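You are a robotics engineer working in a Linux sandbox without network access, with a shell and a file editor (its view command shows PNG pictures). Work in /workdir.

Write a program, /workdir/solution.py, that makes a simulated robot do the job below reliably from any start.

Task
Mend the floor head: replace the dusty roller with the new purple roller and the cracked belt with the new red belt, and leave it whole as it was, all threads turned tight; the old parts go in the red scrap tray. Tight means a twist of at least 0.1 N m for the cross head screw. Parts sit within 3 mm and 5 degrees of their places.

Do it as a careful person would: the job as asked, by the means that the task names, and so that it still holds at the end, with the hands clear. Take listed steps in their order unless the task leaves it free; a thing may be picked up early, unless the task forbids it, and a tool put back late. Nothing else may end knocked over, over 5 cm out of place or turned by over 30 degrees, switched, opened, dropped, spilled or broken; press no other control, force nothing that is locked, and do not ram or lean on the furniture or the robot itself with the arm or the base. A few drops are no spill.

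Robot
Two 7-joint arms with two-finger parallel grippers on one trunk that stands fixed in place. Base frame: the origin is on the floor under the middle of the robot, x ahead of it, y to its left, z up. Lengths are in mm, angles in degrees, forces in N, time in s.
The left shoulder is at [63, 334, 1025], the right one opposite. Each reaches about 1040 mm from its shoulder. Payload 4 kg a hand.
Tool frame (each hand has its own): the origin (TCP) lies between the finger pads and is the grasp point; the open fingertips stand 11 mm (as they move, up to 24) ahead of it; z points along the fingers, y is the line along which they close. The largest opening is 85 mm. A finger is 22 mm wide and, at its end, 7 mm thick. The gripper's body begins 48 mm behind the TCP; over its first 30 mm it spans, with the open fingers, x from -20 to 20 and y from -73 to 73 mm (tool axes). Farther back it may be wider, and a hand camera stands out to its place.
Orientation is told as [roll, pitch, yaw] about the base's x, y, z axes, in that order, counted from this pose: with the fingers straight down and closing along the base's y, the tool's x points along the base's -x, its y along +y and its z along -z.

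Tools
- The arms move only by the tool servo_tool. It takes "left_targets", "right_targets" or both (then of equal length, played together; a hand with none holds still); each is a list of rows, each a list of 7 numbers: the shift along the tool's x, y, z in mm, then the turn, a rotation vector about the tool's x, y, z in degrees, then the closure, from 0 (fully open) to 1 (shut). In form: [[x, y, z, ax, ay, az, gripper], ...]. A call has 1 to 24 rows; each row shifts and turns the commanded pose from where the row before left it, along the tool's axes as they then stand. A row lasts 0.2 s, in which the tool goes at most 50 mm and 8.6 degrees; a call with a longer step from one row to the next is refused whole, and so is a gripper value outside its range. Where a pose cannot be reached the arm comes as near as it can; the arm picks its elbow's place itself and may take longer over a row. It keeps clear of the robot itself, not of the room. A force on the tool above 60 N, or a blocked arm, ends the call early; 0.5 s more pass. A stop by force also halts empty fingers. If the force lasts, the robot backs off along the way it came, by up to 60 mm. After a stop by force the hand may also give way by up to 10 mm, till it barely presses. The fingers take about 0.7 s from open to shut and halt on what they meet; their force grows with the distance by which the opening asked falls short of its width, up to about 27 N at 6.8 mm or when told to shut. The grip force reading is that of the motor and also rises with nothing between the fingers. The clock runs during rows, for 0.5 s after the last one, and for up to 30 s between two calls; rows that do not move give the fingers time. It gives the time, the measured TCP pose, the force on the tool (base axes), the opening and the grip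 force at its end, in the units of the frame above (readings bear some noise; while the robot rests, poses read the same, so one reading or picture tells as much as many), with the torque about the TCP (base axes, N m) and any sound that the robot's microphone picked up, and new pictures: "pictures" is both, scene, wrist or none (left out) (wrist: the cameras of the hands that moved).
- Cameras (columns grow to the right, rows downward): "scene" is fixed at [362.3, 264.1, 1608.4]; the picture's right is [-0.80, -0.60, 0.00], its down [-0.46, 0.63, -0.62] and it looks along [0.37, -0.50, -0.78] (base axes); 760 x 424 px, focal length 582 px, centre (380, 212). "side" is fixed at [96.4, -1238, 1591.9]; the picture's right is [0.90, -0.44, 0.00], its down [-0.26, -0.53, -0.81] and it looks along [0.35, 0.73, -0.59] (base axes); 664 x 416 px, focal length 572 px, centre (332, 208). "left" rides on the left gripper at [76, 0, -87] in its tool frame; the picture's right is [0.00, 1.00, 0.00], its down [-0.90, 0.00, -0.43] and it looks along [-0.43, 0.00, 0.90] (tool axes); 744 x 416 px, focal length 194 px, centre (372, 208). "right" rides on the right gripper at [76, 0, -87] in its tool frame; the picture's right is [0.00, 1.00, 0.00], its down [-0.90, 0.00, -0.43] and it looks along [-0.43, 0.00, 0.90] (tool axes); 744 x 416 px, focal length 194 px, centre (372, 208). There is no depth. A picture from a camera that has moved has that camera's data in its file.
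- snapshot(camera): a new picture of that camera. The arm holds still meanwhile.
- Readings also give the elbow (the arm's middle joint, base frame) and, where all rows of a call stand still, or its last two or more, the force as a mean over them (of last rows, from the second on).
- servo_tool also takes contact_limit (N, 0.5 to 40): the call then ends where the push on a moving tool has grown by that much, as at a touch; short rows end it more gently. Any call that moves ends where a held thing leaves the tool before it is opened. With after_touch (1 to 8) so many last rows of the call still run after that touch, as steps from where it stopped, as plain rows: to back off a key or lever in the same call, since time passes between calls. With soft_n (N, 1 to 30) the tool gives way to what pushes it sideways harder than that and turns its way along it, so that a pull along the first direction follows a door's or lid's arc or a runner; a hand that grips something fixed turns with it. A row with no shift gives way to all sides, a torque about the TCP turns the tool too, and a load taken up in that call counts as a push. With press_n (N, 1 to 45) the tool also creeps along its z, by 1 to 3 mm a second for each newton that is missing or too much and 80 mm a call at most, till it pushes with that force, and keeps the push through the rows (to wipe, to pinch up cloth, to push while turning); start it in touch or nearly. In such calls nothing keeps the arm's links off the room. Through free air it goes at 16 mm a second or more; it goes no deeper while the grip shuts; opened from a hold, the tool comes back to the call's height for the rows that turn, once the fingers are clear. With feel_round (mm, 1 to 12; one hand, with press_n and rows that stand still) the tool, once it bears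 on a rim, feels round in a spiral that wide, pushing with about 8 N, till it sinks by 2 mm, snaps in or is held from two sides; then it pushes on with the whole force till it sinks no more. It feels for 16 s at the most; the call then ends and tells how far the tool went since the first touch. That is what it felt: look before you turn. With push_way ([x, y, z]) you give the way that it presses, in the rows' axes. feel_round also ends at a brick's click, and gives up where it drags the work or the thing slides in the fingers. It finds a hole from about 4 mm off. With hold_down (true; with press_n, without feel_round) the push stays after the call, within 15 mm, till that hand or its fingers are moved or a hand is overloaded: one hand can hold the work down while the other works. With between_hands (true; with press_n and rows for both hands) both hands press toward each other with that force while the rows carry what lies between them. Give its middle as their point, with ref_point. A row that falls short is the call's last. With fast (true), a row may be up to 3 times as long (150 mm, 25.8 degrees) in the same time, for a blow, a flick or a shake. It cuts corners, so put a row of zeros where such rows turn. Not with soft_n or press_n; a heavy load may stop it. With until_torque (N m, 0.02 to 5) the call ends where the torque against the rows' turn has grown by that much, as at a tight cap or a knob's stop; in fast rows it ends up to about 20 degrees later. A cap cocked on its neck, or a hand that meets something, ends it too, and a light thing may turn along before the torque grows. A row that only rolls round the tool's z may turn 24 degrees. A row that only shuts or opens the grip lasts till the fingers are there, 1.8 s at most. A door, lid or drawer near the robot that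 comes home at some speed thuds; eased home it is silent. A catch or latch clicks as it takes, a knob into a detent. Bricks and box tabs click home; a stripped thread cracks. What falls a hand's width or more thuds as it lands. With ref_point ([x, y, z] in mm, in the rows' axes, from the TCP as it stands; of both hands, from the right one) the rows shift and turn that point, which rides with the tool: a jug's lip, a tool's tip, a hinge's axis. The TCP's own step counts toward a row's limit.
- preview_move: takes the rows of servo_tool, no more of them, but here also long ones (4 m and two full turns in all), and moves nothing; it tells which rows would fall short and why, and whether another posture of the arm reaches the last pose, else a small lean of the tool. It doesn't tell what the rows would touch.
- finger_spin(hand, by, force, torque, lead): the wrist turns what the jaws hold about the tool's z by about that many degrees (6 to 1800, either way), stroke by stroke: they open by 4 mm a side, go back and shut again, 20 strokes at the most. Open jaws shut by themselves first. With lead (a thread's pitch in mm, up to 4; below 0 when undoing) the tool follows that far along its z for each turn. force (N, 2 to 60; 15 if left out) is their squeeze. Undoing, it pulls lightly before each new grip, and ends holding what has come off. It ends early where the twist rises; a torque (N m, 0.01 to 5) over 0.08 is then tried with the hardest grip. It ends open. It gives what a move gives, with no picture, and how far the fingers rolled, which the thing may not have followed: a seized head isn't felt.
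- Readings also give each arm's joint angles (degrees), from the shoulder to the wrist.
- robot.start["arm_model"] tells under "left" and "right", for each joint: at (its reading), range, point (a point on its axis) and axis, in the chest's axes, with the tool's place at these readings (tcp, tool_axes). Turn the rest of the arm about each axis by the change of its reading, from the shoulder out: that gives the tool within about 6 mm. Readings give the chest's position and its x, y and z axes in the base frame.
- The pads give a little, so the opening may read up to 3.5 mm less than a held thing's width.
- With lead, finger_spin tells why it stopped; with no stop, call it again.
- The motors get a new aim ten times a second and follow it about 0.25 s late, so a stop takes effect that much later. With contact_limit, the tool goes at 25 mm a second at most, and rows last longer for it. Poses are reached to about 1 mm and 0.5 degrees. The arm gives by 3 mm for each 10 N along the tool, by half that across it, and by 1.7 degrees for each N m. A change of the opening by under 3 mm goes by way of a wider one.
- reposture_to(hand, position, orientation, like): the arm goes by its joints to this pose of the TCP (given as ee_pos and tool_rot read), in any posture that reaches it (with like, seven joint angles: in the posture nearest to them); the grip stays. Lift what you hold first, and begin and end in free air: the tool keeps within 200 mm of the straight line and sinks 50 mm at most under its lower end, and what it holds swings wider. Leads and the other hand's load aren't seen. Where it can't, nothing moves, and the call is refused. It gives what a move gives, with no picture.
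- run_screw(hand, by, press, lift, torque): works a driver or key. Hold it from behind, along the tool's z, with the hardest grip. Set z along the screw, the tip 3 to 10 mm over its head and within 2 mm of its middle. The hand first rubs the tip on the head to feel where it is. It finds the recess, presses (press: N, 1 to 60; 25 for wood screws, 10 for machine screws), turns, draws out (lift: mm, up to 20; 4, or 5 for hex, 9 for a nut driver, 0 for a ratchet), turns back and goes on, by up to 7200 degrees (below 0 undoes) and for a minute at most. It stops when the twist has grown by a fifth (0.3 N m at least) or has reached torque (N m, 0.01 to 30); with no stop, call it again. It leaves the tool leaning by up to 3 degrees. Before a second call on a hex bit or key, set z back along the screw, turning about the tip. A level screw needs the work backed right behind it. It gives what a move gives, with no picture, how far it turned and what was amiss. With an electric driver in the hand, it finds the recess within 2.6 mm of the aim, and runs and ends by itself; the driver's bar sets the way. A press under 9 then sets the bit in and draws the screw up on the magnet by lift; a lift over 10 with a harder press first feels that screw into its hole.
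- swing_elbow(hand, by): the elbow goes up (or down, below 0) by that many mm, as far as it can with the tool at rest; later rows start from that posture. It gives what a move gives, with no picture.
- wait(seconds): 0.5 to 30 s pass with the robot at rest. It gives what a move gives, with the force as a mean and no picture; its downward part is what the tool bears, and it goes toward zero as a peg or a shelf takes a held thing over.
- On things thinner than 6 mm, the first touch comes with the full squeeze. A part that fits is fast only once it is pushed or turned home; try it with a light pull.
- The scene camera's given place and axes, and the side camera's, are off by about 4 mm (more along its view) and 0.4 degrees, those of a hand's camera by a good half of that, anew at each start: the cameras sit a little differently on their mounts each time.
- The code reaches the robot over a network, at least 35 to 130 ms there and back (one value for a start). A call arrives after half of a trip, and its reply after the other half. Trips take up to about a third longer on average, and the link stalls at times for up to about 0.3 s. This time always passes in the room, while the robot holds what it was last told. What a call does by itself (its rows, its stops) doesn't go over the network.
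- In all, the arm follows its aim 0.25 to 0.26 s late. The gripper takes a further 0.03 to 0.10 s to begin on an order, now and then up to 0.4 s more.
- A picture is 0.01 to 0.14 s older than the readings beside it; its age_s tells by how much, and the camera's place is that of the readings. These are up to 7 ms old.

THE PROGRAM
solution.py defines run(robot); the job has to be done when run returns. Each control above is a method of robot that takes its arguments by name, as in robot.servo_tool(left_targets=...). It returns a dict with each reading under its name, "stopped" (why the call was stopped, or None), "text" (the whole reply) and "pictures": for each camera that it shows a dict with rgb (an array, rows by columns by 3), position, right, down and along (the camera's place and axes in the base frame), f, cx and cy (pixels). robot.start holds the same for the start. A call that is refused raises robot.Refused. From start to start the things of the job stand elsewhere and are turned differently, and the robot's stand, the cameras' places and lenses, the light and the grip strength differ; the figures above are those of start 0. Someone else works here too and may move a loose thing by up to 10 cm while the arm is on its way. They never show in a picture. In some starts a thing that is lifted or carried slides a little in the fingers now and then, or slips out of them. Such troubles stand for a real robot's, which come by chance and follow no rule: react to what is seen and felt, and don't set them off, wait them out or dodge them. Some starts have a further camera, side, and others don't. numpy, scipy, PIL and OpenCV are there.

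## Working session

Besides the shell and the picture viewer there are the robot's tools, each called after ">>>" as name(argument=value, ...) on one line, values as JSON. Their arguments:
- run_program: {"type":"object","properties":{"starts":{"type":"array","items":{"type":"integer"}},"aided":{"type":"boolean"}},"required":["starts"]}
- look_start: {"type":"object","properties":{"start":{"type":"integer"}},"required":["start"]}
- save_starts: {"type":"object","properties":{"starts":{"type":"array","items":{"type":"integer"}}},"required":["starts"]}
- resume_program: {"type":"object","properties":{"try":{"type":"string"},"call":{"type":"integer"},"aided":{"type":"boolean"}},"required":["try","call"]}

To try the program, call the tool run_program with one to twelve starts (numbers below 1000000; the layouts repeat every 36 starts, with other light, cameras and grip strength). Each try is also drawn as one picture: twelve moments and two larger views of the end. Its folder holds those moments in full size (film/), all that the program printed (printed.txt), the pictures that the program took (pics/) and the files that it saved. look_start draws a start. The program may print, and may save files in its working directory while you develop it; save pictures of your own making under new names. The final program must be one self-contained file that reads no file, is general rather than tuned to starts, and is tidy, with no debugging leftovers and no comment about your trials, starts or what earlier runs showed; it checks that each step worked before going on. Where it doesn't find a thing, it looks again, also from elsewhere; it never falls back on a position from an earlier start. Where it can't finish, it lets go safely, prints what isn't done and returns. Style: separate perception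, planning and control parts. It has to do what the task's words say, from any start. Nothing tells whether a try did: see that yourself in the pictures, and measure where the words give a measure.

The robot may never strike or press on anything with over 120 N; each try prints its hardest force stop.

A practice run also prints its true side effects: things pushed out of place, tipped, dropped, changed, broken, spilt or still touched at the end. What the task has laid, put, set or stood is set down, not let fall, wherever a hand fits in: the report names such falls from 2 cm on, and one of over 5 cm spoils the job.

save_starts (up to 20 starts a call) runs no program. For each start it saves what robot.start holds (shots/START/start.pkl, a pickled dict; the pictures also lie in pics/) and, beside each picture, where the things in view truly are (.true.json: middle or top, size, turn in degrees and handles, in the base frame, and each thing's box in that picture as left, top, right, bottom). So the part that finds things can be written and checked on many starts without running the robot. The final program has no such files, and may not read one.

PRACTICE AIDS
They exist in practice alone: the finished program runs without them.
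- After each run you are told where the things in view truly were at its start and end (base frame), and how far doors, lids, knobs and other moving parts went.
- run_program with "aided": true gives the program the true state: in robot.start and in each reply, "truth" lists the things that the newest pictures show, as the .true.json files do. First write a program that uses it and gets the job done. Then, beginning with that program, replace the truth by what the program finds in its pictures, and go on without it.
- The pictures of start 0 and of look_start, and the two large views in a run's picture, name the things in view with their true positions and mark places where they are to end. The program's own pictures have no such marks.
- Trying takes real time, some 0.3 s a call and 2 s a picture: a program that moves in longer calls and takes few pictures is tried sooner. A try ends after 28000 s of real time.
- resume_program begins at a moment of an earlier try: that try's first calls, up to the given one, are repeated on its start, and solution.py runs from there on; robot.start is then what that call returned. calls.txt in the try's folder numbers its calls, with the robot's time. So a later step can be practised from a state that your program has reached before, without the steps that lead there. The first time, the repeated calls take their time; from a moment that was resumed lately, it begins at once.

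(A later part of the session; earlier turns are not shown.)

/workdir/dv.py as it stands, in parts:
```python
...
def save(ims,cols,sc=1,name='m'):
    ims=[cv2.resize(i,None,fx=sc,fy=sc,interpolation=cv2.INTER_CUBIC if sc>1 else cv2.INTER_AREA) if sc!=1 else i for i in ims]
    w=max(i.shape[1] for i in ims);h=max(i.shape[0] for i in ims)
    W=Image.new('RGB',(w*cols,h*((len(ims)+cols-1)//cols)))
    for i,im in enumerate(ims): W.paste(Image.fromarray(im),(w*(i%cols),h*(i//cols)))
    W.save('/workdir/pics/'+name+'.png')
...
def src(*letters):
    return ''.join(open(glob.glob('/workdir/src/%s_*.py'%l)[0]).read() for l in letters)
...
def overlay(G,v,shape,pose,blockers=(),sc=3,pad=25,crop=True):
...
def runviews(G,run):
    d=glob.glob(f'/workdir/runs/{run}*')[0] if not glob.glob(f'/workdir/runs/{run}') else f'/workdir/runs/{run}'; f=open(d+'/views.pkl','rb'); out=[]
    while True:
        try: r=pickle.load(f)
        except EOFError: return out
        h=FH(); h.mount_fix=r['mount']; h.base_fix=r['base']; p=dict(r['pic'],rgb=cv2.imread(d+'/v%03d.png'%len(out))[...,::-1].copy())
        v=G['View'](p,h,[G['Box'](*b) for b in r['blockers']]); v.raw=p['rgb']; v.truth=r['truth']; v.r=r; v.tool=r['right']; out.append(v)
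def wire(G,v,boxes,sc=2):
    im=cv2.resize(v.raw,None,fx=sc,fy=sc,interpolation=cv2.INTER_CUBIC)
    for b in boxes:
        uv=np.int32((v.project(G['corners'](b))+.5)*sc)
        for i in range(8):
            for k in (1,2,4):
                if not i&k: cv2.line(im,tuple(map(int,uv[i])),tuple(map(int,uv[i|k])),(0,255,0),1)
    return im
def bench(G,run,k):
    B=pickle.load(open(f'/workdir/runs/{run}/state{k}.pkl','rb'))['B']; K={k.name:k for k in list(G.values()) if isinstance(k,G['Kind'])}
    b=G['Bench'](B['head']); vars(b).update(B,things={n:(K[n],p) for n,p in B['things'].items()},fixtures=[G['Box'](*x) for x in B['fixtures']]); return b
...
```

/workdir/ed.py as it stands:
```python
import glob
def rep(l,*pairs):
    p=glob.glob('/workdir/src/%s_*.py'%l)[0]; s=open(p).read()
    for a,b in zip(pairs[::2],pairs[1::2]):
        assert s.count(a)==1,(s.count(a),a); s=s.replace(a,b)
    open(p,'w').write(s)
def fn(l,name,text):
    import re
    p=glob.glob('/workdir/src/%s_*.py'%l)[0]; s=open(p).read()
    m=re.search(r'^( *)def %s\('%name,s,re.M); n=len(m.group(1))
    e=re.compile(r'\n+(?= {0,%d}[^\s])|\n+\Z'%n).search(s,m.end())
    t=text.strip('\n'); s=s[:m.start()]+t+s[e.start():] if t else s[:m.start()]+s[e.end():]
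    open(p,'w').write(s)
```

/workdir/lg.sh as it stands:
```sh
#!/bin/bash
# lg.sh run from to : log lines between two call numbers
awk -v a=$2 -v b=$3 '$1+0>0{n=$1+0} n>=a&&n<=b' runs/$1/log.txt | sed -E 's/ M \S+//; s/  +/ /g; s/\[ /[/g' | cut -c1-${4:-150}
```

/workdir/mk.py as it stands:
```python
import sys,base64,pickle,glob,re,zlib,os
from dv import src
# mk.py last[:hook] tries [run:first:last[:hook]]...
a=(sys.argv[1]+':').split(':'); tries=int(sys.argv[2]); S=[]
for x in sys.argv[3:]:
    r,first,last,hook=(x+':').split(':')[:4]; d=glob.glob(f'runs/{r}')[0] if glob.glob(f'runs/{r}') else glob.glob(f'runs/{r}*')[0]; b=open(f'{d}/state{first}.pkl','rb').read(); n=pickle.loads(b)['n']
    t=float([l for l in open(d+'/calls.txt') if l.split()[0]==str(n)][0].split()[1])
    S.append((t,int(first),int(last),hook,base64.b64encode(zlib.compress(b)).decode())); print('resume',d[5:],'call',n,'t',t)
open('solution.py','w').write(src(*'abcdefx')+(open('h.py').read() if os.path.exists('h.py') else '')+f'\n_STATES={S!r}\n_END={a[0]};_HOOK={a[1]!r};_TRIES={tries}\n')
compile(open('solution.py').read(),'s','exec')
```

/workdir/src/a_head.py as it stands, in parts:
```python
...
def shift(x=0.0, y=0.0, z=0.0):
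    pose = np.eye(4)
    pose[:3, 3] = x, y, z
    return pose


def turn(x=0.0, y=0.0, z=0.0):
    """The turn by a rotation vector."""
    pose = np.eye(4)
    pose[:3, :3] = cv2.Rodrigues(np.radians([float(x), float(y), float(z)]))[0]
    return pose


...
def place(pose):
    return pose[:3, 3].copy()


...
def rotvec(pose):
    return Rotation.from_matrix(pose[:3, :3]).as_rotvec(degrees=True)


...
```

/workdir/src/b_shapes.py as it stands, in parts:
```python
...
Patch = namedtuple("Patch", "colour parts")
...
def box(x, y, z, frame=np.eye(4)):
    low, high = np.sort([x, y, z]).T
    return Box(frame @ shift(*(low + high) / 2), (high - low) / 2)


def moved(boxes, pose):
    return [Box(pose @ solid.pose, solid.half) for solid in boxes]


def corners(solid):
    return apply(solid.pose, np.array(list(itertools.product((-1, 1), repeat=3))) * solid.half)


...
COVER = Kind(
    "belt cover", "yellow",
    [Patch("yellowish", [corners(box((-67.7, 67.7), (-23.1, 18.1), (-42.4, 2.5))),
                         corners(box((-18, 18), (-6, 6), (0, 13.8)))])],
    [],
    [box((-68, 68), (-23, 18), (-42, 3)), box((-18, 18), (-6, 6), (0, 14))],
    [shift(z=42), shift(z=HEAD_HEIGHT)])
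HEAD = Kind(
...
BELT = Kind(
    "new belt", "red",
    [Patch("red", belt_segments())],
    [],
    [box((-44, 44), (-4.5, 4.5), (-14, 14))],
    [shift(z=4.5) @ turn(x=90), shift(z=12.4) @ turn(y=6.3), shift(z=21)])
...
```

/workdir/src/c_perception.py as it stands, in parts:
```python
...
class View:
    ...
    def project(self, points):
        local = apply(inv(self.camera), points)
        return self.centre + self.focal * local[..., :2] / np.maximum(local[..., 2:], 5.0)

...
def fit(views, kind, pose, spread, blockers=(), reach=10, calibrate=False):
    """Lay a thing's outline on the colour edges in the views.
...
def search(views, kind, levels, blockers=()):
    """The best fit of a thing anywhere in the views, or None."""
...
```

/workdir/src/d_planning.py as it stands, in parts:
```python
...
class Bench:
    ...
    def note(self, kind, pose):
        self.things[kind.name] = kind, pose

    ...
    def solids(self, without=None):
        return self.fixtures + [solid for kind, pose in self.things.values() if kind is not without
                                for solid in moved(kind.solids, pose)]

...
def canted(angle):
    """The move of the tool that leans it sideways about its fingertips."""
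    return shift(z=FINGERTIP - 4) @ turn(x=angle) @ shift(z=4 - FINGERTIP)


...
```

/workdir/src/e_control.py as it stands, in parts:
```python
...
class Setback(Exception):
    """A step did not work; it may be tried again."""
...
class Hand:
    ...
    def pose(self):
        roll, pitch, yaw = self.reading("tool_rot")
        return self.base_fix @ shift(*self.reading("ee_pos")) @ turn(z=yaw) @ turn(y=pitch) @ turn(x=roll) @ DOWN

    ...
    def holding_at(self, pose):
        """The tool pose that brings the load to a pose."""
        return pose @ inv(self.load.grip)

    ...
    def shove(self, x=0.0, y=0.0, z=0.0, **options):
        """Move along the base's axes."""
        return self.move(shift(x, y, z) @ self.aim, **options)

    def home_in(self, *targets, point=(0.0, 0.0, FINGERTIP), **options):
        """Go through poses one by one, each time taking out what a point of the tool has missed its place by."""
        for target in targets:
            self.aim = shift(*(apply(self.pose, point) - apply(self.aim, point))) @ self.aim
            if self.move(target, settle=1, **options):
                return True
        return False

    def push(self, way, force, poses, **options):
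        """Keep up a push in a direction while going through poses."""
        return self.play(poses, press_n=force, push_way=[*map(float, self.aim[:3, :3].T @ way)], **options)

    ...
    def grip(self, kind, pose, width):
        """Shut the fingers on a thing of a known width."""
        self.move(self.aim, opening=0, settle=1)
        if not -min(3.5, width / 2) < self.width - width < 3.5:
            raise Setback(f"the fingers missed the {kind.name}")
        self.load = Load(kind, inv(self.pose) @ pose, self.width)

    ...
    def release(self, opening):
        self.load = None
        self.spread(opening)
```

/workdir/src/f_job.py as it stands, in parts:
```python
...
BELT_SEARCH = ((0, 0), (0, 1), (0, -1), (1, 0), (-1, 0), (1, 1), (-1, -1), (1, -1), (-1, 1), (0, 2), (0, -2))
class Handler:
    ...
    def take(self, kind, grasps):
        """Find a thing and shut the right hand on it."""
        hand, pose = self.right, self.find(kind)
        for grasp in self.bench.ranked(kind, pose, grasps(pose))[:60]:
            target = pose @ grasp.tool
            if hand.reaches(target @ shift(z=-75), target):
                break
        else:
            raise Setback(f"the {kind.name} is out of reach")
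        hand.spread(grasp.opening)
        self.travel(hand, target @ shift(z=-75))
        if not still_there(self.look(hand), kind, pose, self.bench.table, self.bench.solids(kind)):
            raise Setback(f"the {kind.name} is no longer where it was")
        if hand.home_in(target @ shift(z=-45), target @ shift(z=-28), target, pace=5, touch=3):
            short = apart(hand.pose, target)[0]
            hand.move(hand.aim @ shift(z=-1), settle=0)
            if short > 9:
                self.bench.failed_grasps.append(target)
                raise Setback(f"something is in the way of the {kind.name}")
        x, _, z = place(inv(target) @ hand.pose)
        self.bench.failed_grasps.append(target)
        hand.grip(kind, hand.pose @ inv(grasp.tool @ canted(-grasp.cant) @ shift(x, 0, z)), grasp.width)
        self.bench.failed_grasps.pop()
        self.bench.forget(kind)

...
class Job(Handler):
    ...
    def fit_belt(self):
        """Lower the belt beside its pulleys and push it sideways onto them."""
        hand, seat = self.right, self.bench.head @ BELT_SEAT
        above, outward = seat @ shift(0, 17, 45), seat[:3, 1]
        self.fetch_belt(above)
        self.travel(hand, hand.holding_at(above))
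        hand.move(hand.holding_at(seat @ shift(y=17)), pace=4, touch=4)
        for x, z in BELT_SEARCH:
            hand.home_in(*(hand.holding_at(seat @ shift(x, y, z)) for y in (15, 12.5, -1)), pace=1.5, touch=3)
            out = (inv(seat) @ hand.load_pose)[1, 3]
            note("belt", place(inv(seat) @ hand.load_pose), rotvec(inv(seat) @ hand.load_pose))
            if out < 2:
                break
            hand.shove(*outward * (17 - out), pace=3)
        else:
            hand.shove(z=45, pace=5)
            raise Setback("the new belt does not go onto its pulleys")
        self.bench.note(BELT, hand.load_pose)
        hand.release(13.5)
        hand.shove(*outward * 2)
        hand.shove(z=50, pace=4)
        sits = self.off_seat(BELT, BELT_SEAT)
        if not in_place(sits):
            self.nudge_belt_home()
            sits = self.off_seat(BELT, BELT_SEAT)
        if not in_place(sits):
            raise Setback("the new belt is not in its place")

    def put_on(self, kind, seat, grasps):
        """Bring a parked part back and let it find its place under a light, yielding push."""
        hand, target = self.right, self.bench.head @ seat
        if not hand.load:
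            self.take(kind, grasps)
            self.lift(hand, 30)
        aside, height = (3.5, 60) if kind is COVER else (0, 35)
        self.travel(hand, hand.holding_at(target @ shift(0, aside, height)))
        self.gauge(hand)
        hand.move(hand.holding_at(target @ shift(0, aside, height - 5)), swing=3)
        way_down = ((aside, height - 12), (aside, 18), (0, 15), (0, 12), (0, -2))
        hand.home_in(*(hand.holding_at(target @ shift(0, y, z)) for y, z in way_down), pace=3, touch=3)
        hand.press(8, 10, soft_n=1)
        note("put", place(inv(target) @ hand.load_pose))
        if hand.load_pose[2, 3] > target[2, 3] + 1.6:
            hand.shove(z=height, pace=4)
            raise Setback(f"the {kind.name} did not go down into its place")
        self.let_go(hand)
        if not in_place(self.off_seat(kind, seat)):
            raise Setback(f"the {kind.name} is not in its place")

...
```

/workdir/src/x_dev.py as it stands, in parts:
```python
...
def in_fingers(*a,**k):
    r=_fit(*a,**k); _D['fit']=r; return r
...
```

```bash
cd /workdir; grep -E "^(belt|GAUGE|SETB)" runs/044_start26/log.txt | sed -E 's/  +/ /g; s/\[ /[/g'; grep " ppf " runs/044_start26/log.txt | cut -c1-290
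```

```text
GAUGE new belt [673.5 -131.2 899.8] [0.2 -3.2 0.2] d [0.7 -0. 0.4] [0. -3.3 0. ] 0.72 175 | T [674, -131, 899] -90.0 2
belt B (0, 0, 0) [0.1 10.5 1. ] [0.4 3.8 2.1] [0.4 0.2 -0. ] [1.1 0.2 -0.5]
belt B (2, 0.9, 0) [1.8 9. 1.3] [0.7 0.2 2.1] [-0.1 0.2 -0.1] [0.5 2.1 1.2]
belt B (-1, 0.9, 0) [-1.3 11.3 0.8] [-2.6 10.9 1. ] [-0.4 11.3 -1.4] [1.7 1.9 3.9] [0. 1.5 -0.4] [-0.2 -0.6 -1.7]
belt B (0.6, 2.4, 0) [0.6 9. 2.2] [0.1 0.1 2.4] [0.1 0.5 0.3] [1. 2.6 -0.9]
belt B (0.6, -0.8, 0) [0.2 11.1 -0.7] [0.1 9.8 1.4] [1.6 0.1 2. ] [0.1 0.6 0. ] [-1.4 2. 1.9]
belt B (0.6, 0.9, 1.5) [0.4 8.9 1.9] [0.3 0.1 2.6] [-0. 1.4 0.4] [2.6 1.9 -0.2]
belt B (0.6, 0.9, -1.5) [0.1 9.8 1.3] [0.1 4. 1.5] [0.1 -1.2 -0.4] [1.7 -0.6 -2.4]
GAUGE new belt [672.4 -132.3 902.5] [-0.3 -3.2 0.2] d [-0.4 -0. -0.1] [0. -0.3 0. ] 0.67 163 | T [673, -133, 902] -90.0 3
belt A (0, 0, 0) [0.6 9.4 1.1] [0.4 0. 1.5] [0.2 -0.1 0.2] [-0.5 0.6 -0.8]
belt A (2, 0.9, 0) [1.7 9.5 1.3] [0.4 0.1 2.1] [0.3 -0.8 0.4] [1.2 1.7 0. ]
belt A (-1, 0.9, 0) [-0.7 9.9 1.5] [0.4 0.3 1.7] [0.2 -0.1 0.1] [-0.2 0.6 0.7]
belt A (0.6, 2.4, 0) [0.7 8.3 2.1] [1.3 -0. 2. ] [0.1 1. 0.3] [-0.6 0.5 -0.3]
belt A (0.6, -0.8, 0) [0.2 10.9 -1.4] [1.4 0.4 1.7] [0.4 -0.2 -0.3] [-1. 0.1 0.3]
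belt A (0.6, 0.9, 1.5) [0.6 10.2 1.3] [1.1 0.2 2.7] [0.6 0.4 -0.1] [-0.7 0.9 1. ]
belt A (0.6, 0.9, -1.5) [0.9 9.2 1.8] [-0.1 0.4 1.7] [0.2 -0.7 0. ] [1.3 1.9 -0.9]
GAUGE new belt [672.7 -133.2 902.3] [0.4 -3.6 0.1] d [0.4 -0. -0.3] [0. -0.3 0. ] 0.65 157 | T [673, -133, 902] -90.0 3
310 r 4 ppf 686.5,-149.7,778.3   -0.2,-3.5,-179.7 F -0.5,0.6,-0.8 M 0.03,0.01,-0.03 w 8.6 the right tool went since the first touch: [-0.1, -9.1, 0.7] / row 4: it sank and bears again, or is held from two sides; the commanded pose is now the measured one
315 r 4 ppf 686.3,-149.6,779   -0.3,-2.8,-179.5 F 1.2,1.7,0 M 0.01,-0.02,-0.01 w 8.6 the right tool went since the first touch: [-1.1, 0.0, 0.7] / row 4: it sank and bears again, or is held from two sides; the commanded pose is now the measured one
320 r 4 ppf 686.5,-149.4,778.5   -0.2,-3.5,-179.8 F -0.2,0.6,0.7 M 0.01,-0.03,0.01 w 8.6 the right tool went since the first touch: [1.1, -9.5, 0.2] / row 4: it sank and bears again, or is held from two sides; the commanded pose is now the measured one
325 r 4 ppf 687.8,-149.7,778.5   -0.1,-4.6,-179.6 F -0.6,0.5,-0.3 M -0.02,-0.03,0.04 w 8.6 the right tool went since the first touch: [1.3, 0.1, -0.8] / row 4: it sank and bears again, or is held from two sides; the commanded pose is now the measured one
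330 r 4 ppf 687.5,-149.5,778.5   -0.4,-3.4,179.8 F -1,0.1,0.3 M 0.01,0.04,0.01 w 8.6 the right tool went since the first touch: [1.1, -10.8, 3.3] / row 4: it sank and bears again, or is held from two sides; the commanded pose is now the measured one
335 r 4 ppf 687.4,-149.7,779.4   -0.6,-4,-180 F -0.7,0.9,1 M -0.05,-0.04,-0.02 w 8.6 the right tool went since the first touch: [0.2, -9.6, 1.4] / row 4: it sank and bears again, or is held from two sides; the commanded pose is now the measured one
340 r 4 ppf 685.8,-149.4,778.6   -0.2,-2.9,-179.9 F 1.3,1.9,-0.9 M 0,-0.01,-0.03 w 8.6 the right tool went since the first touch: [-0.5, -8.7, -0.2] / row 4: it sank and bears again, or is held from two sides; the commanded pose is now the measured one
```

```bash
cd /workdir; cat > x.py <<'E'
from ed import *
s=open('src/f_job.py').read()
a=s.index("        for x, z in BELT_SEARCH:"); b=s.index("        self.bench.note(BELT, hand.load_pose)\n        hand.release(13.5)")
s=s[:a]+'''        hand.home_in(*(hand.holding_at(seat @ shift(0, y, 1)) for y in (15, 12.5, 5)), pace=1.5, touch=2)
        hand.push(-outward, 4, [hand.aim] * 4, feel_round=4)
        note("belt", place(inv(seat) @ hand.load_pose), rotvec(inv(seat) @ hand.load_pose))
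        out = (inv(seat) @ hand.load_pose)[1, 3]
        if out > 2.5:
            hand.shove(*outward * (17 - out), pace=3)
            hand.shove(z=45, pace=5)
            raise Setback("the new belt does not go onto its pulleys")
'''+s[b:]
import re
s=re.sub(r'BELT_SEARCH = .*\n','',s)
open('src/f_job.py','w').write(s)
E
python x.py; : > h.py; python mk.py 14 3 042_start26:8:14 042_start9:8:14 042_start13:8:14
```

```text
resume 042_start26 call 236 t 447.9
resume 042_start9 call 207 t 413.1
resume 042_start13 call 209 t 419.3
```

>>> resume_program(try="042_start26", call=236, aided=true)

```text
start 26: the program ran to its end; ended at 627 s after 98 calls; force stops 0; side effects: fh cover is still touched; picture: runs/045_start26/film.png
truly, at the start (base frame, mm): purple roller middle [552.0, -248.0, 743.0], turned -90.0 degrees; red belt middle [584.0, -435.0, 741.0], turned -90.0 degrees; yellow belt cover middle [685.0, -146.0, 767.0], turned -90.0 degrees; grey sole plate middle [685.0, -263.0, 786.0], turned -90.0 degrees; dusty roller middle [647.0, -253.0, 760.0], turned -90.0 degrees; scrap top [658.0, -570.0, 724.0], turned -90.0 degrees; electric cross screwdriver middle [829.0, -460.0, 879.0], turned -90.0 degrees; red scrap tray middle [658.0, -570.0, 732.0], turned -90.0 degrees; yellow bristle strip middle [610.0, -725.0, 785.0], turned -90.0 degrees
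truly, at the end (base frame, mm): purple roller middle [647.0, -253.0, 760.0], turned -90.0 degrees; red belt middle [676.0, -149.0, 760.0], turned -90.0 degrees; yellow belt cover middle [683.0, -146.0, 822.0], turned -90.0 degrees; grey sole plate middle [565.0, 20.0, 730.0], turned -89.0 degrees; cross head screw middle [573.0, 95.0, 726.0], turned 142.0 degrees; cross head screw middle [574.0, -70.0, 726.0], turned -109.0 degrees; cross head screw middle [620.0, 78.0, 726.0], turned -115.0 degrees; cross head screw middle [622.0, -56.0, 726.0], turned -120.0 degrees; dusty roller middle [660.0, -584.0, 742.0], turned -179.0 degrees; cracked belt middle [660.0, -539.0, 737.0], turned -89.0 degrees; scrap top [658.0, -568.0, 724.0], turned -90.0 degrees; leaflet middle [897.0, -170.0, 868.0], turned -89.0 degrees; electric cross screwdriver middle [829.0, -460.0, 879.0], turned -90.0 degrees; way bar (green end pushed in: it drives in; red: o middle [834.0, -460.0, 828.0], slid to -5.0 (shut -5.0, open 5.0); blue mailer right inner wall middle [560.0, 381.0, 721.0], turned to 0.0 degrees (shut 90.0, open 0.0); electric cross screwdriver shaft middle [828.0, -460.0, 775.0], turned to 11376.9 degrees (shut 0.0, open 360.0)
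truly, parts that move: electric cross screwdriver shaft turns from 0 (shut) to 360 (open) degrees: 11376.9 at the start, 11376.9 to 11376.9 on the way, 11376.9 at the end; blue mailer right inner wall turns from 90 (shut) to 0 (open) degrees: 0 at the start, 0 to 0 on the way, 0 at the end; blue mailer right wall top turns from 90 (shut) to 0 (open) degrees: 0 at the start, 0 to 0 on the way, 0 at the end; blue mailer right front ear turns from 90 (shut) to 0 (open) degrees: -0 at the start, -0 to -0 on the way, -0 at the end; blue mailer right outer wall turns from 90 (shut) to 0 (open) degrees: -0 at the start, -0 to -0 on the way, -0 at the end; blue mailer right back ear turns from 90 (shut) to 0 (open) degrees: 0 at the start, 0 to 0 on the way, 0 at the end; way bar (green end pushed in: it drives in; red: o slides from -5 (shut) to 5 (open) mm: -5 at the start, -5 to -5 on the way, -5 at the end
FAILED put the belt cover back ['9:fingers missed the belt cover', '9:fingers missed the belt cover', '9:belt cover did not go down into its ']
```

```bash
cd /workdir; grep -E "^(belt|GAUGE|SETB|STEP|SPOT|put|seated|heights|TIP)" runs/045_start26/log.txt | sed -E 's/  +/ /g; s/\[ /[/g' | cut -c1-150
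```

```text
STEP 8 fit the new belt call 236 t 447.9 real 0
SPOT new belt [583.1 -435.5 740.5] [-0. -0. -0.2] | T [584, -435, 741] -90.0 2
GAUGE new belt [674.5 -131. 899.8] [0.2 -3. -0. ] d [0.2 0. 0.6] [0. -3.1 0. ] 0.72 173 | T [675, -131, 899] -90.0 3
belt [0.6 0. 1.6] [0.4 -0.2 -0.1]
seated new belt [-0.1 0.2 1.1] [0.7 -0.3 -0.1] (0.735632183908046, 192) [676, -149, 760] -90.0 0
STEP 9 put the belt cover back call 272 t 517.0 real 114
SPOT belt cover [693.2 33.5 745.5] [-5. -5.3 90.2] | T [696, 34, 747] 0.0 0
SETBACK the fingers missed the belt cover
SPOT belt cover [695.3 33.4 745.2] [-5.4 -5.9 90.3] | T [698, 34, 747] 0.0 0
SETBACK the fingers missed the belt cover
SPOT belt cover [698.5 33.1 745.5] [-5.6 -5.9 90.4] | T [701, 34, 747] 0.0 0
GAUGE belt cover [685.7 -144.1 833.5] [-0.2 3. 0.3] d [1.9 0. 5.9] [-0. 3. -0.] 0.58 70 | T [686, -146, 832] -90.0 0
put [1.2 2.5 2.8]
SETBACK the belt cover did not go down into its place
```

```bash
cd /workdir; ./lg.sh 045_start26 273 288 170; ./lg.sh 045_start26 316 340 170; cat > x.py <<'E'
from dv import *
G={}; exec(src(*'abcd'),G); globals().update({k:v for k,v in G.items() if k not in('plan','bench')})
V=runviews(G,'045_start26'); b=bench(G,'045_start26',9)
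vs=V[6:8]; vs[1].hand=vs[0].hand
print('last',place(b.pose(COVER)),rotvec(b.pose(COVER)),b.table)
f1=search(vs,COVER,[b.table],b.solids(COVER)); f2=fit(vs,COVER,b.pose(COVER),(10,10,10,3,3,5),b.solids(COVER))
for f in (f1,f2): print(place(f.pose),rotvec(f.pose),f[1:])
T=shift(696,34,760)@turn(z=90)@shift(y=2.5)
save([overlay(G,v,COVER.shape,p,sc=2) for p in (T,f2.pose) for v in vs],2)
E
python x.py
```

```text
273 r 7 677.3,29.1,869.7 -5.6,-5.4,45.1 F 0.7,-1.2,0.1 w 85.0 
274 VIEW 6 right
275 r 5 636.1,140.6,875 -9.4,-9.1,45.5 F 0.1,-0.2,0.4 w 85.0 
276 VIEW 7 right
SPOT belt cover [693.2 33.5 745.5] [-5. -5.3 90.2] | T [696, 34, 747] 0.0 0
278 r 1 636.1,140.4,875 -9.3,-9.1,45.5 F -0.1,0.3,0.5 w 27.6 
279 r 24 670.6,49.4,862.8 5.9,4.7,-128.1 F -0.6,-0.2,0.5 w 28.2 
280 r 7 677.7,29.4,859.4 6.4,0.3,-89.8 F 0,0.2,0.3 w 28.2 
281 VIEW 8 right
282 r 7 c 679.7,34.3,829.7 6.4,0.3,-89.8 F -0.3,0.1,-1.1 w 28.2 
283 r 5 c 683.3,32.6,813.5 6.4,0.3,-89.8 F 0.2,-0.3,0.3 w 28.2 
284 r 7 c 686.8,33,785 6.4,0.3,-89.8 F 0,-0.3,-0.6 w 28.2 
285 r 2 686.8,33,785.3 6.4,0.3,-89.8 F -0.7,0,-0.1 w 25.1 
SETBACK the fingers missed the belt cover
286 r 0 s 686.7,33,785.2 6.4,0.3,-89.8 F -0.6,-0.3,1.4 w 25.1 
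287 r 1 686.7,33,785.2 6.4,0.3,-89.8 F -0.1,0.4,-0.4 w 32.8 
288 r 13 c 680.8,33.3,833.9 6.4,0.3,-89.8 F 0.5,-0.5,-0.5 w 32.8 
316 r 1 632.8,139,879.3 -9.2,-9.1,45.7 F -0.5,-0.1,0 w 27.4 
317 r 9 681.6,32.9,862.5 -7.1,-0.2,90.4 F 0.3,-0.7,-0.8 w 27.4 
318 VIEW 14 right
319 r 8 c 683.7,33,829.2 -7.1,-0.2,90.4 F -0.1,0.5,-0.3 w 27.4 
320 r 5 c 688.6,32.7,812 -7.1,-0.2,90.4 F -0.4,-1,-0.2 w 27.4 
321 r 7 c 690.3,31.9,785.8 -7.1,-0.2,90.4 F 0.3,-0.6,-0.1 w 27.4 
322 r 2 691.4,33.4,790.5 -7.2,-0.3,90.5 F -1.7,0.3,4.6 w 12.1 
323 r 10 c 691.2,32.5,816.1 -7.1,0,90.4 F 0.6,0,-0.5 w 12.1 
324 r 24 627.6,-72.7,859.7 -0.3,-0.1,0.4 F 0.8,-0.7,0.1 w 12.1 
325 r 6 685,-143.2,873 -0.3,-0.1,0.4 F 0.2,-0.1,-0.5 w 12.1 
326 VIEW 15 right
GAUGE belt cover [685.7 -144.1 833.5] [-0.2 3. 0.3] d [1.9 0. 5.9] [-0. 3. -0.] 0.58 70 | T [686, -146, 832] -90.0 0
327 r 3 681.3,-143.7,862.5 -0.3,-2.8,0.4 F 1.1,0.6,0.5 w 12.1 
328 r 4 c 681.3,-141,854.2 -0.3,-2.8,0.4 F 0,0.6,0 w 12.1 
329 r 12 c 680.8,-143.2,824.3 -0.3,-2.8,0.4 F -0.1,0.2,0.1 w 12.1 
330 r 3 c 680.7,-143.9,821.2 0,-2.7,0.2 F 0.4,3.4,0.8 w 12.1 
331 r 3 c 681.4,-143.7,818.1 0,-2.7,0.2 F 0.3,4,1.4 w 12.1 
332 r 6 c 681.1,-143.7,812 0.3,-2.8,0.3 F -0.1,0.9,0.7 w 12.1 row 4: touch
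333 r 10 pps 682.5,-143.4,808.7 0,-2.6,0.1 F 0.4,-0.4,8.7 w 12.1 
put [1.2 2.5 2.8]
334 r 17 681,-143,863.2 0,-2.6,0.1 F 0.1,-0.1,-0.8 w 12.1 
SETBACK the belt cover did not go down into its place
last [692.6   32.32 759.96] [ 0.1  -0.08 90.59] 719.465969727279
[692.64  33.49 755.74] [-0.   -0.   90.22] (0.6827195467422096, 241)
[689.2   33.41 758.16] [-4.98 -5.34 90.21] (0.9352112676056338, 332)
```

View /workdir/pics/m.png

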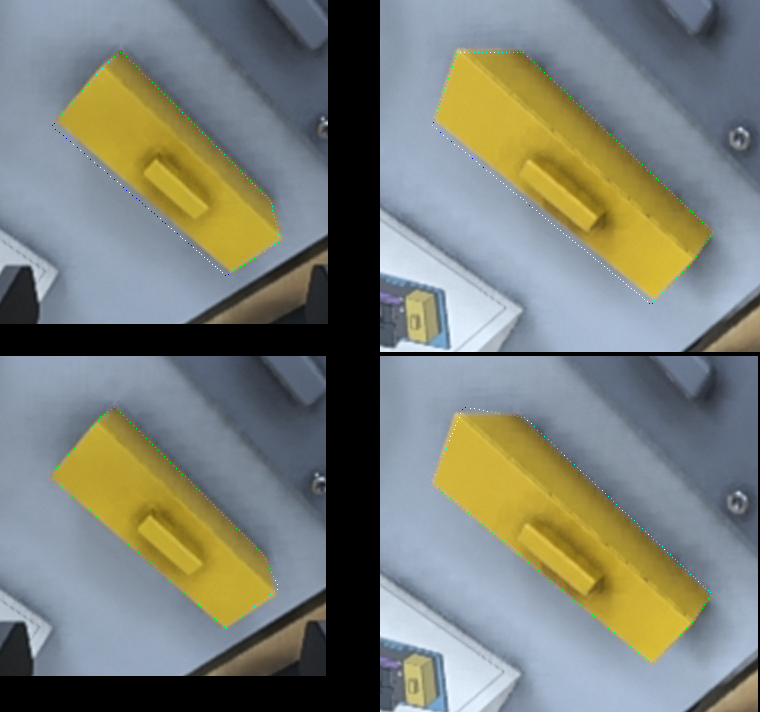

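```bash
cd /workdir; cat > x.py <<'E'
from dv import *
G={}; exec(src(*'abcd'),G); globals().update({k:v for k,v in G.items() if k not in('plan','bench')})
V=runviews(G,'045_start26'); b=bench(G,'045_start26',9)
print([t for t in V[6].truth if 'cover' in t['name']])
ims=[]
for i in (6,7,8,14):
    t=[t for t in V[i].truth if 'cover' in t['name']][0]['centre']
    T=shift(t[0],t[1],759.5)@turn(z=90)@shift(y=2.5)
    im=wire(G,V[i],moved(COVER.solids,T),2); c=np.int32(V[i].project(place(T)[None])[0]*2)
    ims.append(im[max(c[1]-170,0):c[1]+170,c[0]-230:c[0]+230])
save(ims,2)
E
python x.py
```

```text
[{'name': 'yellow belt cover', 'centre': [696.0, 34.0, 747.0], 'size': [42.0, 136.0, 55.0], 'yaw': 0.0, 'tilt': 0, 'foot_top_z': [720.0, 775.0]}]
```

View /workdir/pics/m.png

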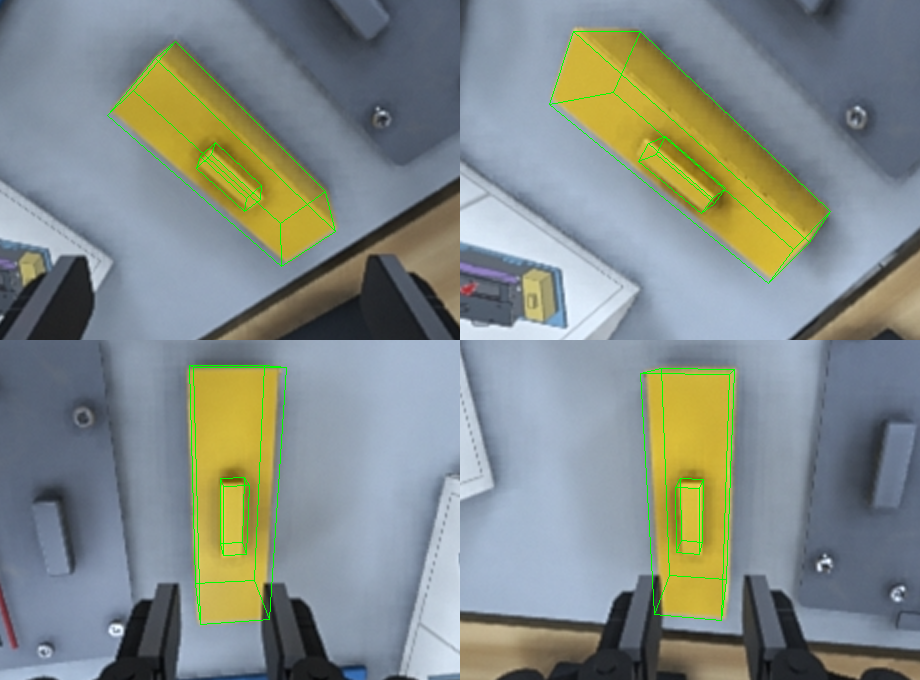

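```bash
cd /workdir; cat > x.py <<'E'
from dv import *
G={}; exec(src(*'abcd'),G); globals().update({k:v for k,v in G.items() if k not in('plan','bench')})
V=runviews(G,'045_start26'); b=bench(G,'045_start26',9)
for yl in (-23,-21,-20,-19,-18):
  for zb in (-42.4,-40,-38):
    K=COVER._replace(shape=[Patch("yellowish", [corners(box((-67.7, 67.7), (yl, 18.1), (zb, 2.5))),corners(box((-18, 18), (-6, 6), (0, 13.8)))])])
    o=[]
    for i,x in ((6,696),(12,701)):
        f=fit(V[i:i+3],K,shift(x-2.5,34,760)@turn(z=90),(10,10,10,3,3,5),b.solids(COVER)); o+=[place(f.pose),rotvec(turn(z=-90)@f.pose),'%.2f'%f.share]
    print(yl,zb,*o)
W=runviews(G,'042_start26')
save([V[15].raw,W[4].raw,W[5].raw,W[6].raw],2,0.75)
E
python x.py
```

```text
-23 -42.4 [691.22  33.39 756.18] [-4.21  0.41  0.07] 0.79 [695.78  33.1  756.88] [-5.55 -1.01  0.78] 0.88
-23 -40 [691.2   33.39 756.44] [-3.71  0.34  0.13] 0.92 [695.75  33.09 757.18] [-4.89 -0.89  0.71] 0.94
-23 -38 [691.19  33.4  756.77] [-2.89  0.31  0.14] 0.94 [695.8   33.11 757.39] [-3.9  -0.76  0.67] 0.95
-21 -42.4 [692.22  33.39 758.76] [-1.3   0.18  0.16] 0.97 [696.97  33.07 759.3 ] [-1.95 -0.41  0.59] 0.99
-21 -40 [692.28  33.41 758.79] [-0.85  0.17  0.15] 1.00 [697.02  33.09 759.34] [-1.41 -0.33  0.53] 1.00
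-21 -38 [692.43  33.4  758.61] [0.05 0.23 0.12] 1.00 [697.16  33.1  759.16] [-0.58 -0.31  0.53] 1.00
-20 -42.4 [693.04  33.41 759.24] [-0.1   0.1   0.06] 0.99 [697.89  33.02 759.65] [-0.67 -0.46  0.66] 1.00
-20 -40 [693.14  33.41 759.18] [0.56 0.09 0.09] 1.00 [698.01  33.06 759.63] [ 0.26 -0.35  0.58] 1.00
-20 -38 [693.39  33.46 758.98] [1.93 0.27 0.01] 1.00 [698.13  33.07 759.51] [ 1.19 -0.33  0.56] 1.00
-19 -42.4 [694.15  33.44 759.45] [1.5  0.11 0.06] 0.98 [698.87  33.05 759.98] [ 0.77 -0.53  0.72] 0.99
-19 -40 [694.36  33.43 759.23] [2.58 0.17 0.07] 0.98 [699.08  33.06 759.83] [ 2.02 -0.33  0.56] 1.00
-19 -38 [694.49  33.45 759.22] [3.97 0.24 0.  ] 0.97 [699.19  33.09 759.78] [ 3.04 -0.32  0.54] 1.00
-18 -42.4 [695.31  33.46 759.62] [3.22 0.13 0.09] 0.96 [699.98  33.11 760.24] [ 2.52 -0.46  0.65] 0.96
-18 -40 [695.53  33.45 759.35] [4.61 0.26 0.04] 0.96 [700.2   33.12 760.08] [ 4.   -0.32  0.54] 0.97
-18 -38 [695.61  33.43 759.8 ] [6.59 0.16 0.1 ] 0.94 [700.22  33.11 760.35] [ 5.12 -0.31  0.55] 0.96
```

View /workdir/pics/m.png

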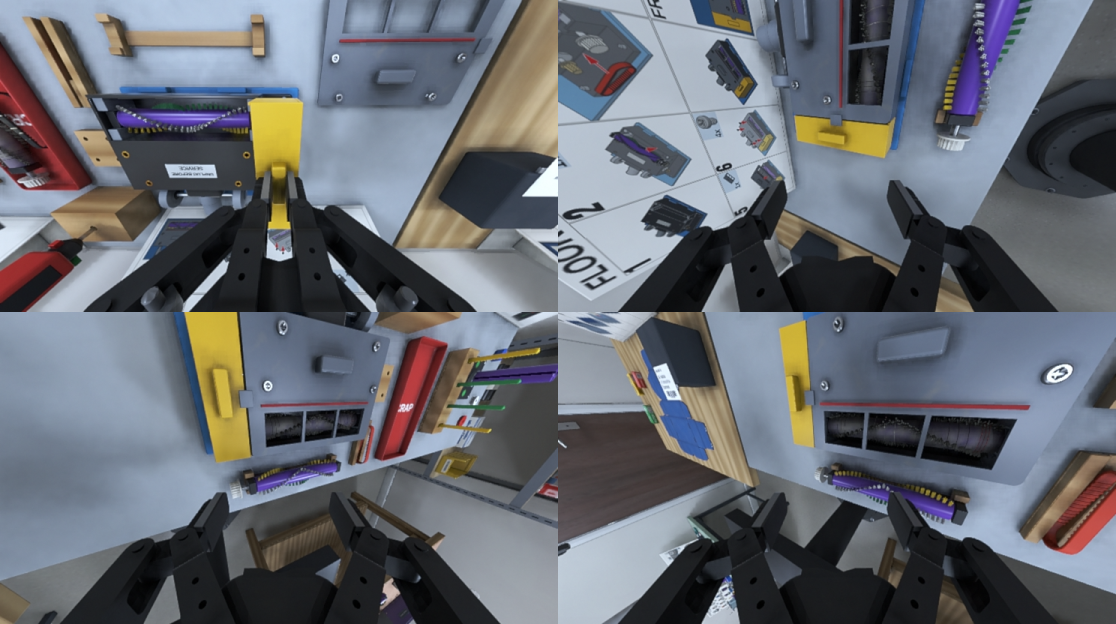

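```bash
cd /workdir; cat > x.py <<'E'
from ed import *
rep('b','(-23.1, 18.1)','(-20.3, 18.1)','[shift(z=42), shift','[shift(z=40), shift','(-23, 18), (-42, 3)','(-23, 18), (-40, 3)')
rep('f','''        x, _, z = place(inv(target) @ hand.pose)
        self.bench.failed_grasps.append(target)
        hand.grip(kind, hand.pose @ inv(grasp.tool @ canted(-grasp.cant) @ shift(x, 0, z)), grasp.width)
        self.bench.failed_grasps.pop()
''','''        self.bench.failed_grasps.append(target)
        hand.grip(kind, pose, grasp.width)
        self.bench.failed_grasps.pop()
        x, _, z = place(inv(target) @ hand.pose)
        hand.load_pose = hand.pose @ inv(grasp.tool @ canted(-grasp.cant) @ shift(x, 0, z))
''','target[2, 3] + 1.6','target[2, 3] + 3.5')
E
python x.py; python mk.py 14 3 042_start26:8:14 042_start9:8:14 042_start13:8:14
```

```text
resume 042_start26 call 236 t 447.9
resume 042_start9 call 207 t 413.1
resume 042_start13 call 209 t 419.3
```

>>> resume_program(try="042_start26", call=236, aided=true)

```text
start 26: the program ran to its end; ended at 818 s after 202 calls; force stops 0; side effects: none; picture: runs/046_start26/film.png
truly, at the start (base frame, mm): purple roller middle [552.0, -248.0, 743.0], turned -90.0 degrees; red belt middle [584.0, -435.0, 741.0], turned -90.0 degrees; yellow belt cover middle [685.0, -146.0, 767.0], turned -90.0 degrees; grey sole plate middle [685.0, -263.0, 786.0], turned -90.0 degrees; dusty roller middle [647.0, -253.0, 760.0], turned -90.0 degrees; scrap top [658.0, -570.0, 724.0], turned -90.0 degrees; electric cross screwdriver middle [829.0, -460.0, 879.0], turned -90.0 degrees; red scrap tray middle [658.0, -570.0, 732.0], turned -90.0 degrees; yellow bristle strip middle [610.0, -725.0, 785.0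], turned -90.0 degrees
truly, at the end (base frame, mm): purple roller middle [647.0, -253.0, 760.0], turned -90.0 degrees; red belt middle [676.0, -149.0, 760.0], turned -90.0 degrees; yellow belt cover middle [685.0, -146.0, 767.0], turned -90.0 degrees; grey sole plate middle [685.0, -263.0, 786.0], turned -90.0 degrees; cross head screw middle [741.0, -340.0, 781.0], turned -11.0 degrees; dusty roller middle [660.0, -584.0, 742.0], turned -179.0 degrees; cracked belt middle [660.0, -539.0, 737.0], turned -89.0 degrees; scrap top [658.0, -568.0, 724.0], turned -90.0 degrees; blue mailer right inner wall middle [560.0, 381.0, 721.0], turned to 0.0 degrees (shut 90.0, open 0.0); blue mailer right wall top middle [560.0, 415.0, 721.0], turned to 0.0 degrees (shut 90.0, open 0.0); address label middle [713.0, 250.0, 795.0], turned -90.0 degrees; electric cross screwdriver middle [831.0, -460.0, 879.0], turned -90.0 degrees; blue mailer right front ear middle [476.0, 461.0, 721.0], turned to -0.0 degrees (shut 90.0, open 0.0); red scrap tray middle [658.0, -568.0, 732.0], turned -90.0 degrees; yellow bristle strip middle [610.0, -725.0, 785.0], turned -90.0 degrees; blue mailer right outer wall middle [560.0, 450.0, 721.0], turned to -0.0 degrees (shut 90.0, open 0.0)
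truly, parts that move: electric cross screwdriver shaft turns from 0 (shut) to 360 (open) degrees: 11376.9 at the start, 4371.3 to 11376.9 on the way, 4371.3 at the end; blue mailer right inner wall turns from 90 (shut) to 0 (open) degrees: 0 at the start, 0 to 0 on the way, 0 at the end; blue mailer right wall top turns from 90 (shut) to 0 (open) degrees: 0 at the start, 0 to 0 on the way, 0 at the end; blue mailer right front ear turns from 90 (shut) to 0 (open) degrees: -0 at the start, -0 to -0 on the way, -0 at the end; blue mailer right outer wall turns from 90 (shut) to 0 (open) degrees: -0 at the start, -0 to -0 on the way, -0 at the end; blue mailer right back ear turns from 90 (shut) to 0 (open) degrees: 0 at the start, 0 to 0 on the way, 0 at the end; way bar (green end pushed in: it drives in; red: o slides from -5 (shut) to 5 (open) mm: -5 at the start, -5 to 5 on the way, 5 at the end
ok ['10:fingers missed the sole plate', '10:fingers missed the sole plate']
```

```bash
cd /workdir; grep -E "^(belt|GAUGE|SETB|STEP|SPOT|put|seated|heights|TIP)" runs/046_start26/log.txt | sed -E 's/  +/ /g; s/\[ /[/g' | cut -c1-150
```

```text
STEP 8 fit the new belt call 236 t 447.9 real 0
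SPOT new belt [583. -435.4 740.6] [-0. -0. -0.2] | T [584, -435, 741] -90.0 2
GAUGE new belt [673.6 -131.6 899.2] [0.1 -3. 0.2] d [0.5 -0. 0.5] [0. -3.2 0. ] 0.71 171 | T [674, -131, 899] -90.0 2
belt [0.6 0. 1.5] [0.3 0.1 0.3]
seated new belt [0.1 0.3 0.9] [0.5 -0.2 0.3] (0.7126865671641791, 191) [676, -149, 760] -90.0 0
STEP 9 put the belt cover back call 272 t 516.3 real 116
SPOT belt cover [695.1 33.6 746.5] [-1.3 -1.7 90.2] | T [696, 34, 747] 0.0 0
GAUGE belt cover [684.2 -144.1 823.6] [-0.3 4.7 -0.2] d [1.2 -0. -2.2] [-0. 4.8 0. ] 0.46 58 | T [684, -144, 827] -90.0 0
put [2. 0.5 -1.7]
seated belt cover [-0.3 -1. 0.7] [1.1 0.4 -0. ] (0.8023255813953488, 345) [685, -146, 767] -90.0 0
STEP 10 put the sole plate back call 302 t 568.6 real 211
SPOT sole plate [564. 19.8 739.6] [0. -0. 0.8] | T [565, 20, 730] -89.0 4
SETBACK the fingers missed the sole plate
SPOT sole plate [539.4 14.4 730.2] [0. 0. -179.5] | T [561, 19, 730] -89.0 4
SETBACK the fingers missed the sole plate
SPOT sole plate [569.5 18.3 730.4] [0. 0. 0.3] | T [571, 19, 730] -90.0 4
GAUGE sole plate [684. -265.1 817.3] [0.2 -0.1 0.3] d [-0. -0.8 -4.7] [0.3 -0. -0. ] 0.99 111 | T [685, -264, 815] -90.0 1
put [0.7 -0.7 2.3]
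seated sole plate [0. -0.1 0.7] [0.6 -0.2 0.2] (0.9940239043824701, 499) [685, -263, 786] -90.0 0
STEP 11 tighten the screws call 367 t 669.0 real 398
SPOT screwdriver [827.4 -460.5 725.3] [0. 0. -0.] | T [829, -460, 879] -90.0 1 ; [828, -460, 775] [828, -460, 726] [0.01, 0, 1]
TIP [624. -145.4 802.2] [0.5 -0.2 0.2] | T [624, -146, 851] [623, -146, 802] [0, -0.01, 1]
TIP [623.7 -150.4 801.7] [-0.6 0.2 -0.3] | T [624, -150, 851] [623, -151, 802] [0.01, 0.01, 1]
heights [2.6 0.7] False
heights [2.6 0.7 -1.1] False
heights [2.6 0.7 -1.1 -2.6] True
TIP [619.6 -146.8 804.4] [-0.6 1.6 0.1] | T [621, -146, 853] [620, -147, 804] [0.03, 0.01, 1]
heights [2.8 0.3] False
heights [2.8 0.3 -1.4] False
heights [2.8 0.3 -1.4 -2.9] True
TIP [620.9 -147.9 800.7] [-0. 1. 0.2] | T [622, -148, 850] [621, -148, 801] [0.02, 0, 1]
heights [2. 0.8] False
heights [2. 0.8 -1. ] False
heights [2. 0.8 -1. -3.3] True
TIP [622.6 -144.4 802.6] [0.3 0.2 0. ] | T [623, -145, 852] [622, -145, 803] [0.01, -0.01, 1]
heights [2.5 1.1] False
heights [2.5 1.1 -0.9] False
heights [2.5 1.1 -0.9 -2.5] True
STEP 12 put the screwdriver back call 429 t 797.1 real 669
TIP [622.9 -145.5 802. ] [-0. -0.1 -0.2] | T [623, -145, 852] [622, -145, 802] [0.02, 0, 1]
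STEP 13 take the hands clear call 437 t 814.4 real 694
```

```bash
cd /workdir; grep -n "GAUGE" -B1 runs/046_start26/log.txt | grep VIEW; ./lg.sh 046_start26 347 362 130; cat > x.py <<'E'
from dv import *
G={}; exec(src(*'abcd'),G); globals().update({k:v for k,v in G.items() if k not in('plan','bench')})
V=runviews(G,'046_start26'); v=V[9]; P=v.tool@v.r['grip']
f=in_fingers(v,COVER,P,v.tool,False)
save([overlay(G,v,COVER.shape,p,sc=3) for p in (P,f.pose)],2)
E
python x.py
```

```text
21-256 VIEW 3 left
56-288 VIEW 9 right
127-353 VIEW 21 right
347 r 8 c 599.9,10.5,796.4 0,0,90.3 F 0.1,-0.4,-0.3 w 31.8 
348 r 5 c 599.4,10.6,780.9 -0.1,0.1,90.3 F 0.7,0.1,-0.7 w 31.8 
349 r 7 c 601,10.3,753.7 0,0,90.3 F 0.3,0.4,0.3 w 31.8 
350 r 2 600.9,10.3,753.6 -0.1,0.1,90.3 F -0.2,0.2,0.1 w 16.3 
351 r 10 c 601.2,9.3,783.4 -0.1,0.1,90.3 F 0.6,0.6,-1 w 16.3 
352 r 20 714.5,-272.2,845.3 -0.1,0.1,90.3 F -1,0.5,-1.3 w 16.2 
353 VIEW 21 right
GAUGE sole plate [684. -265.1 817.3] [0.2 -0.1 0.3] d [-0. -0.8 -4.7] [0.3 -0. -0. ] 0.99 111 | T [685, -264, 815] -90.0 1
354 r 3 714.8,-271.3,844.8 -0.1,0.1,90.3 F -0.1,-0.6,-0.7 w 16.2 
355 r 4 c 715.1,-271.4,835.4 -0.1,0,90.3 F -0.1,-0.8,-0.3 w 16.2 
356 r 3 c 714.2,-271.4,831.4 -0.1,0,90.3 F -0.8,-0.6,-1.7 w 16.2 
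357 r 3 c 714.7,-270.3,828.2 -0.1,0,90.3 F 0.4,1.3,-1.4 w 16.2 
358 r 2 c 713.9,-269.8,825.4 -0.1,0.1,90.3 F 0.2,0,-0.9 w 16.2 
359 r 6 c 715.1,-271.4,816.5 -0.1,0.1,90.3 F -0.3,-0.4,-0.3 w 16.2 row 6: touch
360 r 10 pps 715.2,-271.8,815.7 -0.1,-0.2,90.2 F -1.8,0.1,5.4 w 16.2 
put [0.7 -0.7 2.3]
361 r 1 715.2,-271.9,815.7 -0.1,-0.2,90.2 F -0.9,0.4,0.2 w 30.5 
362 r 6 712.1,-271.5,856 0.2,0,90.3 F -0.1,0.4,-1 w 30.5 
```

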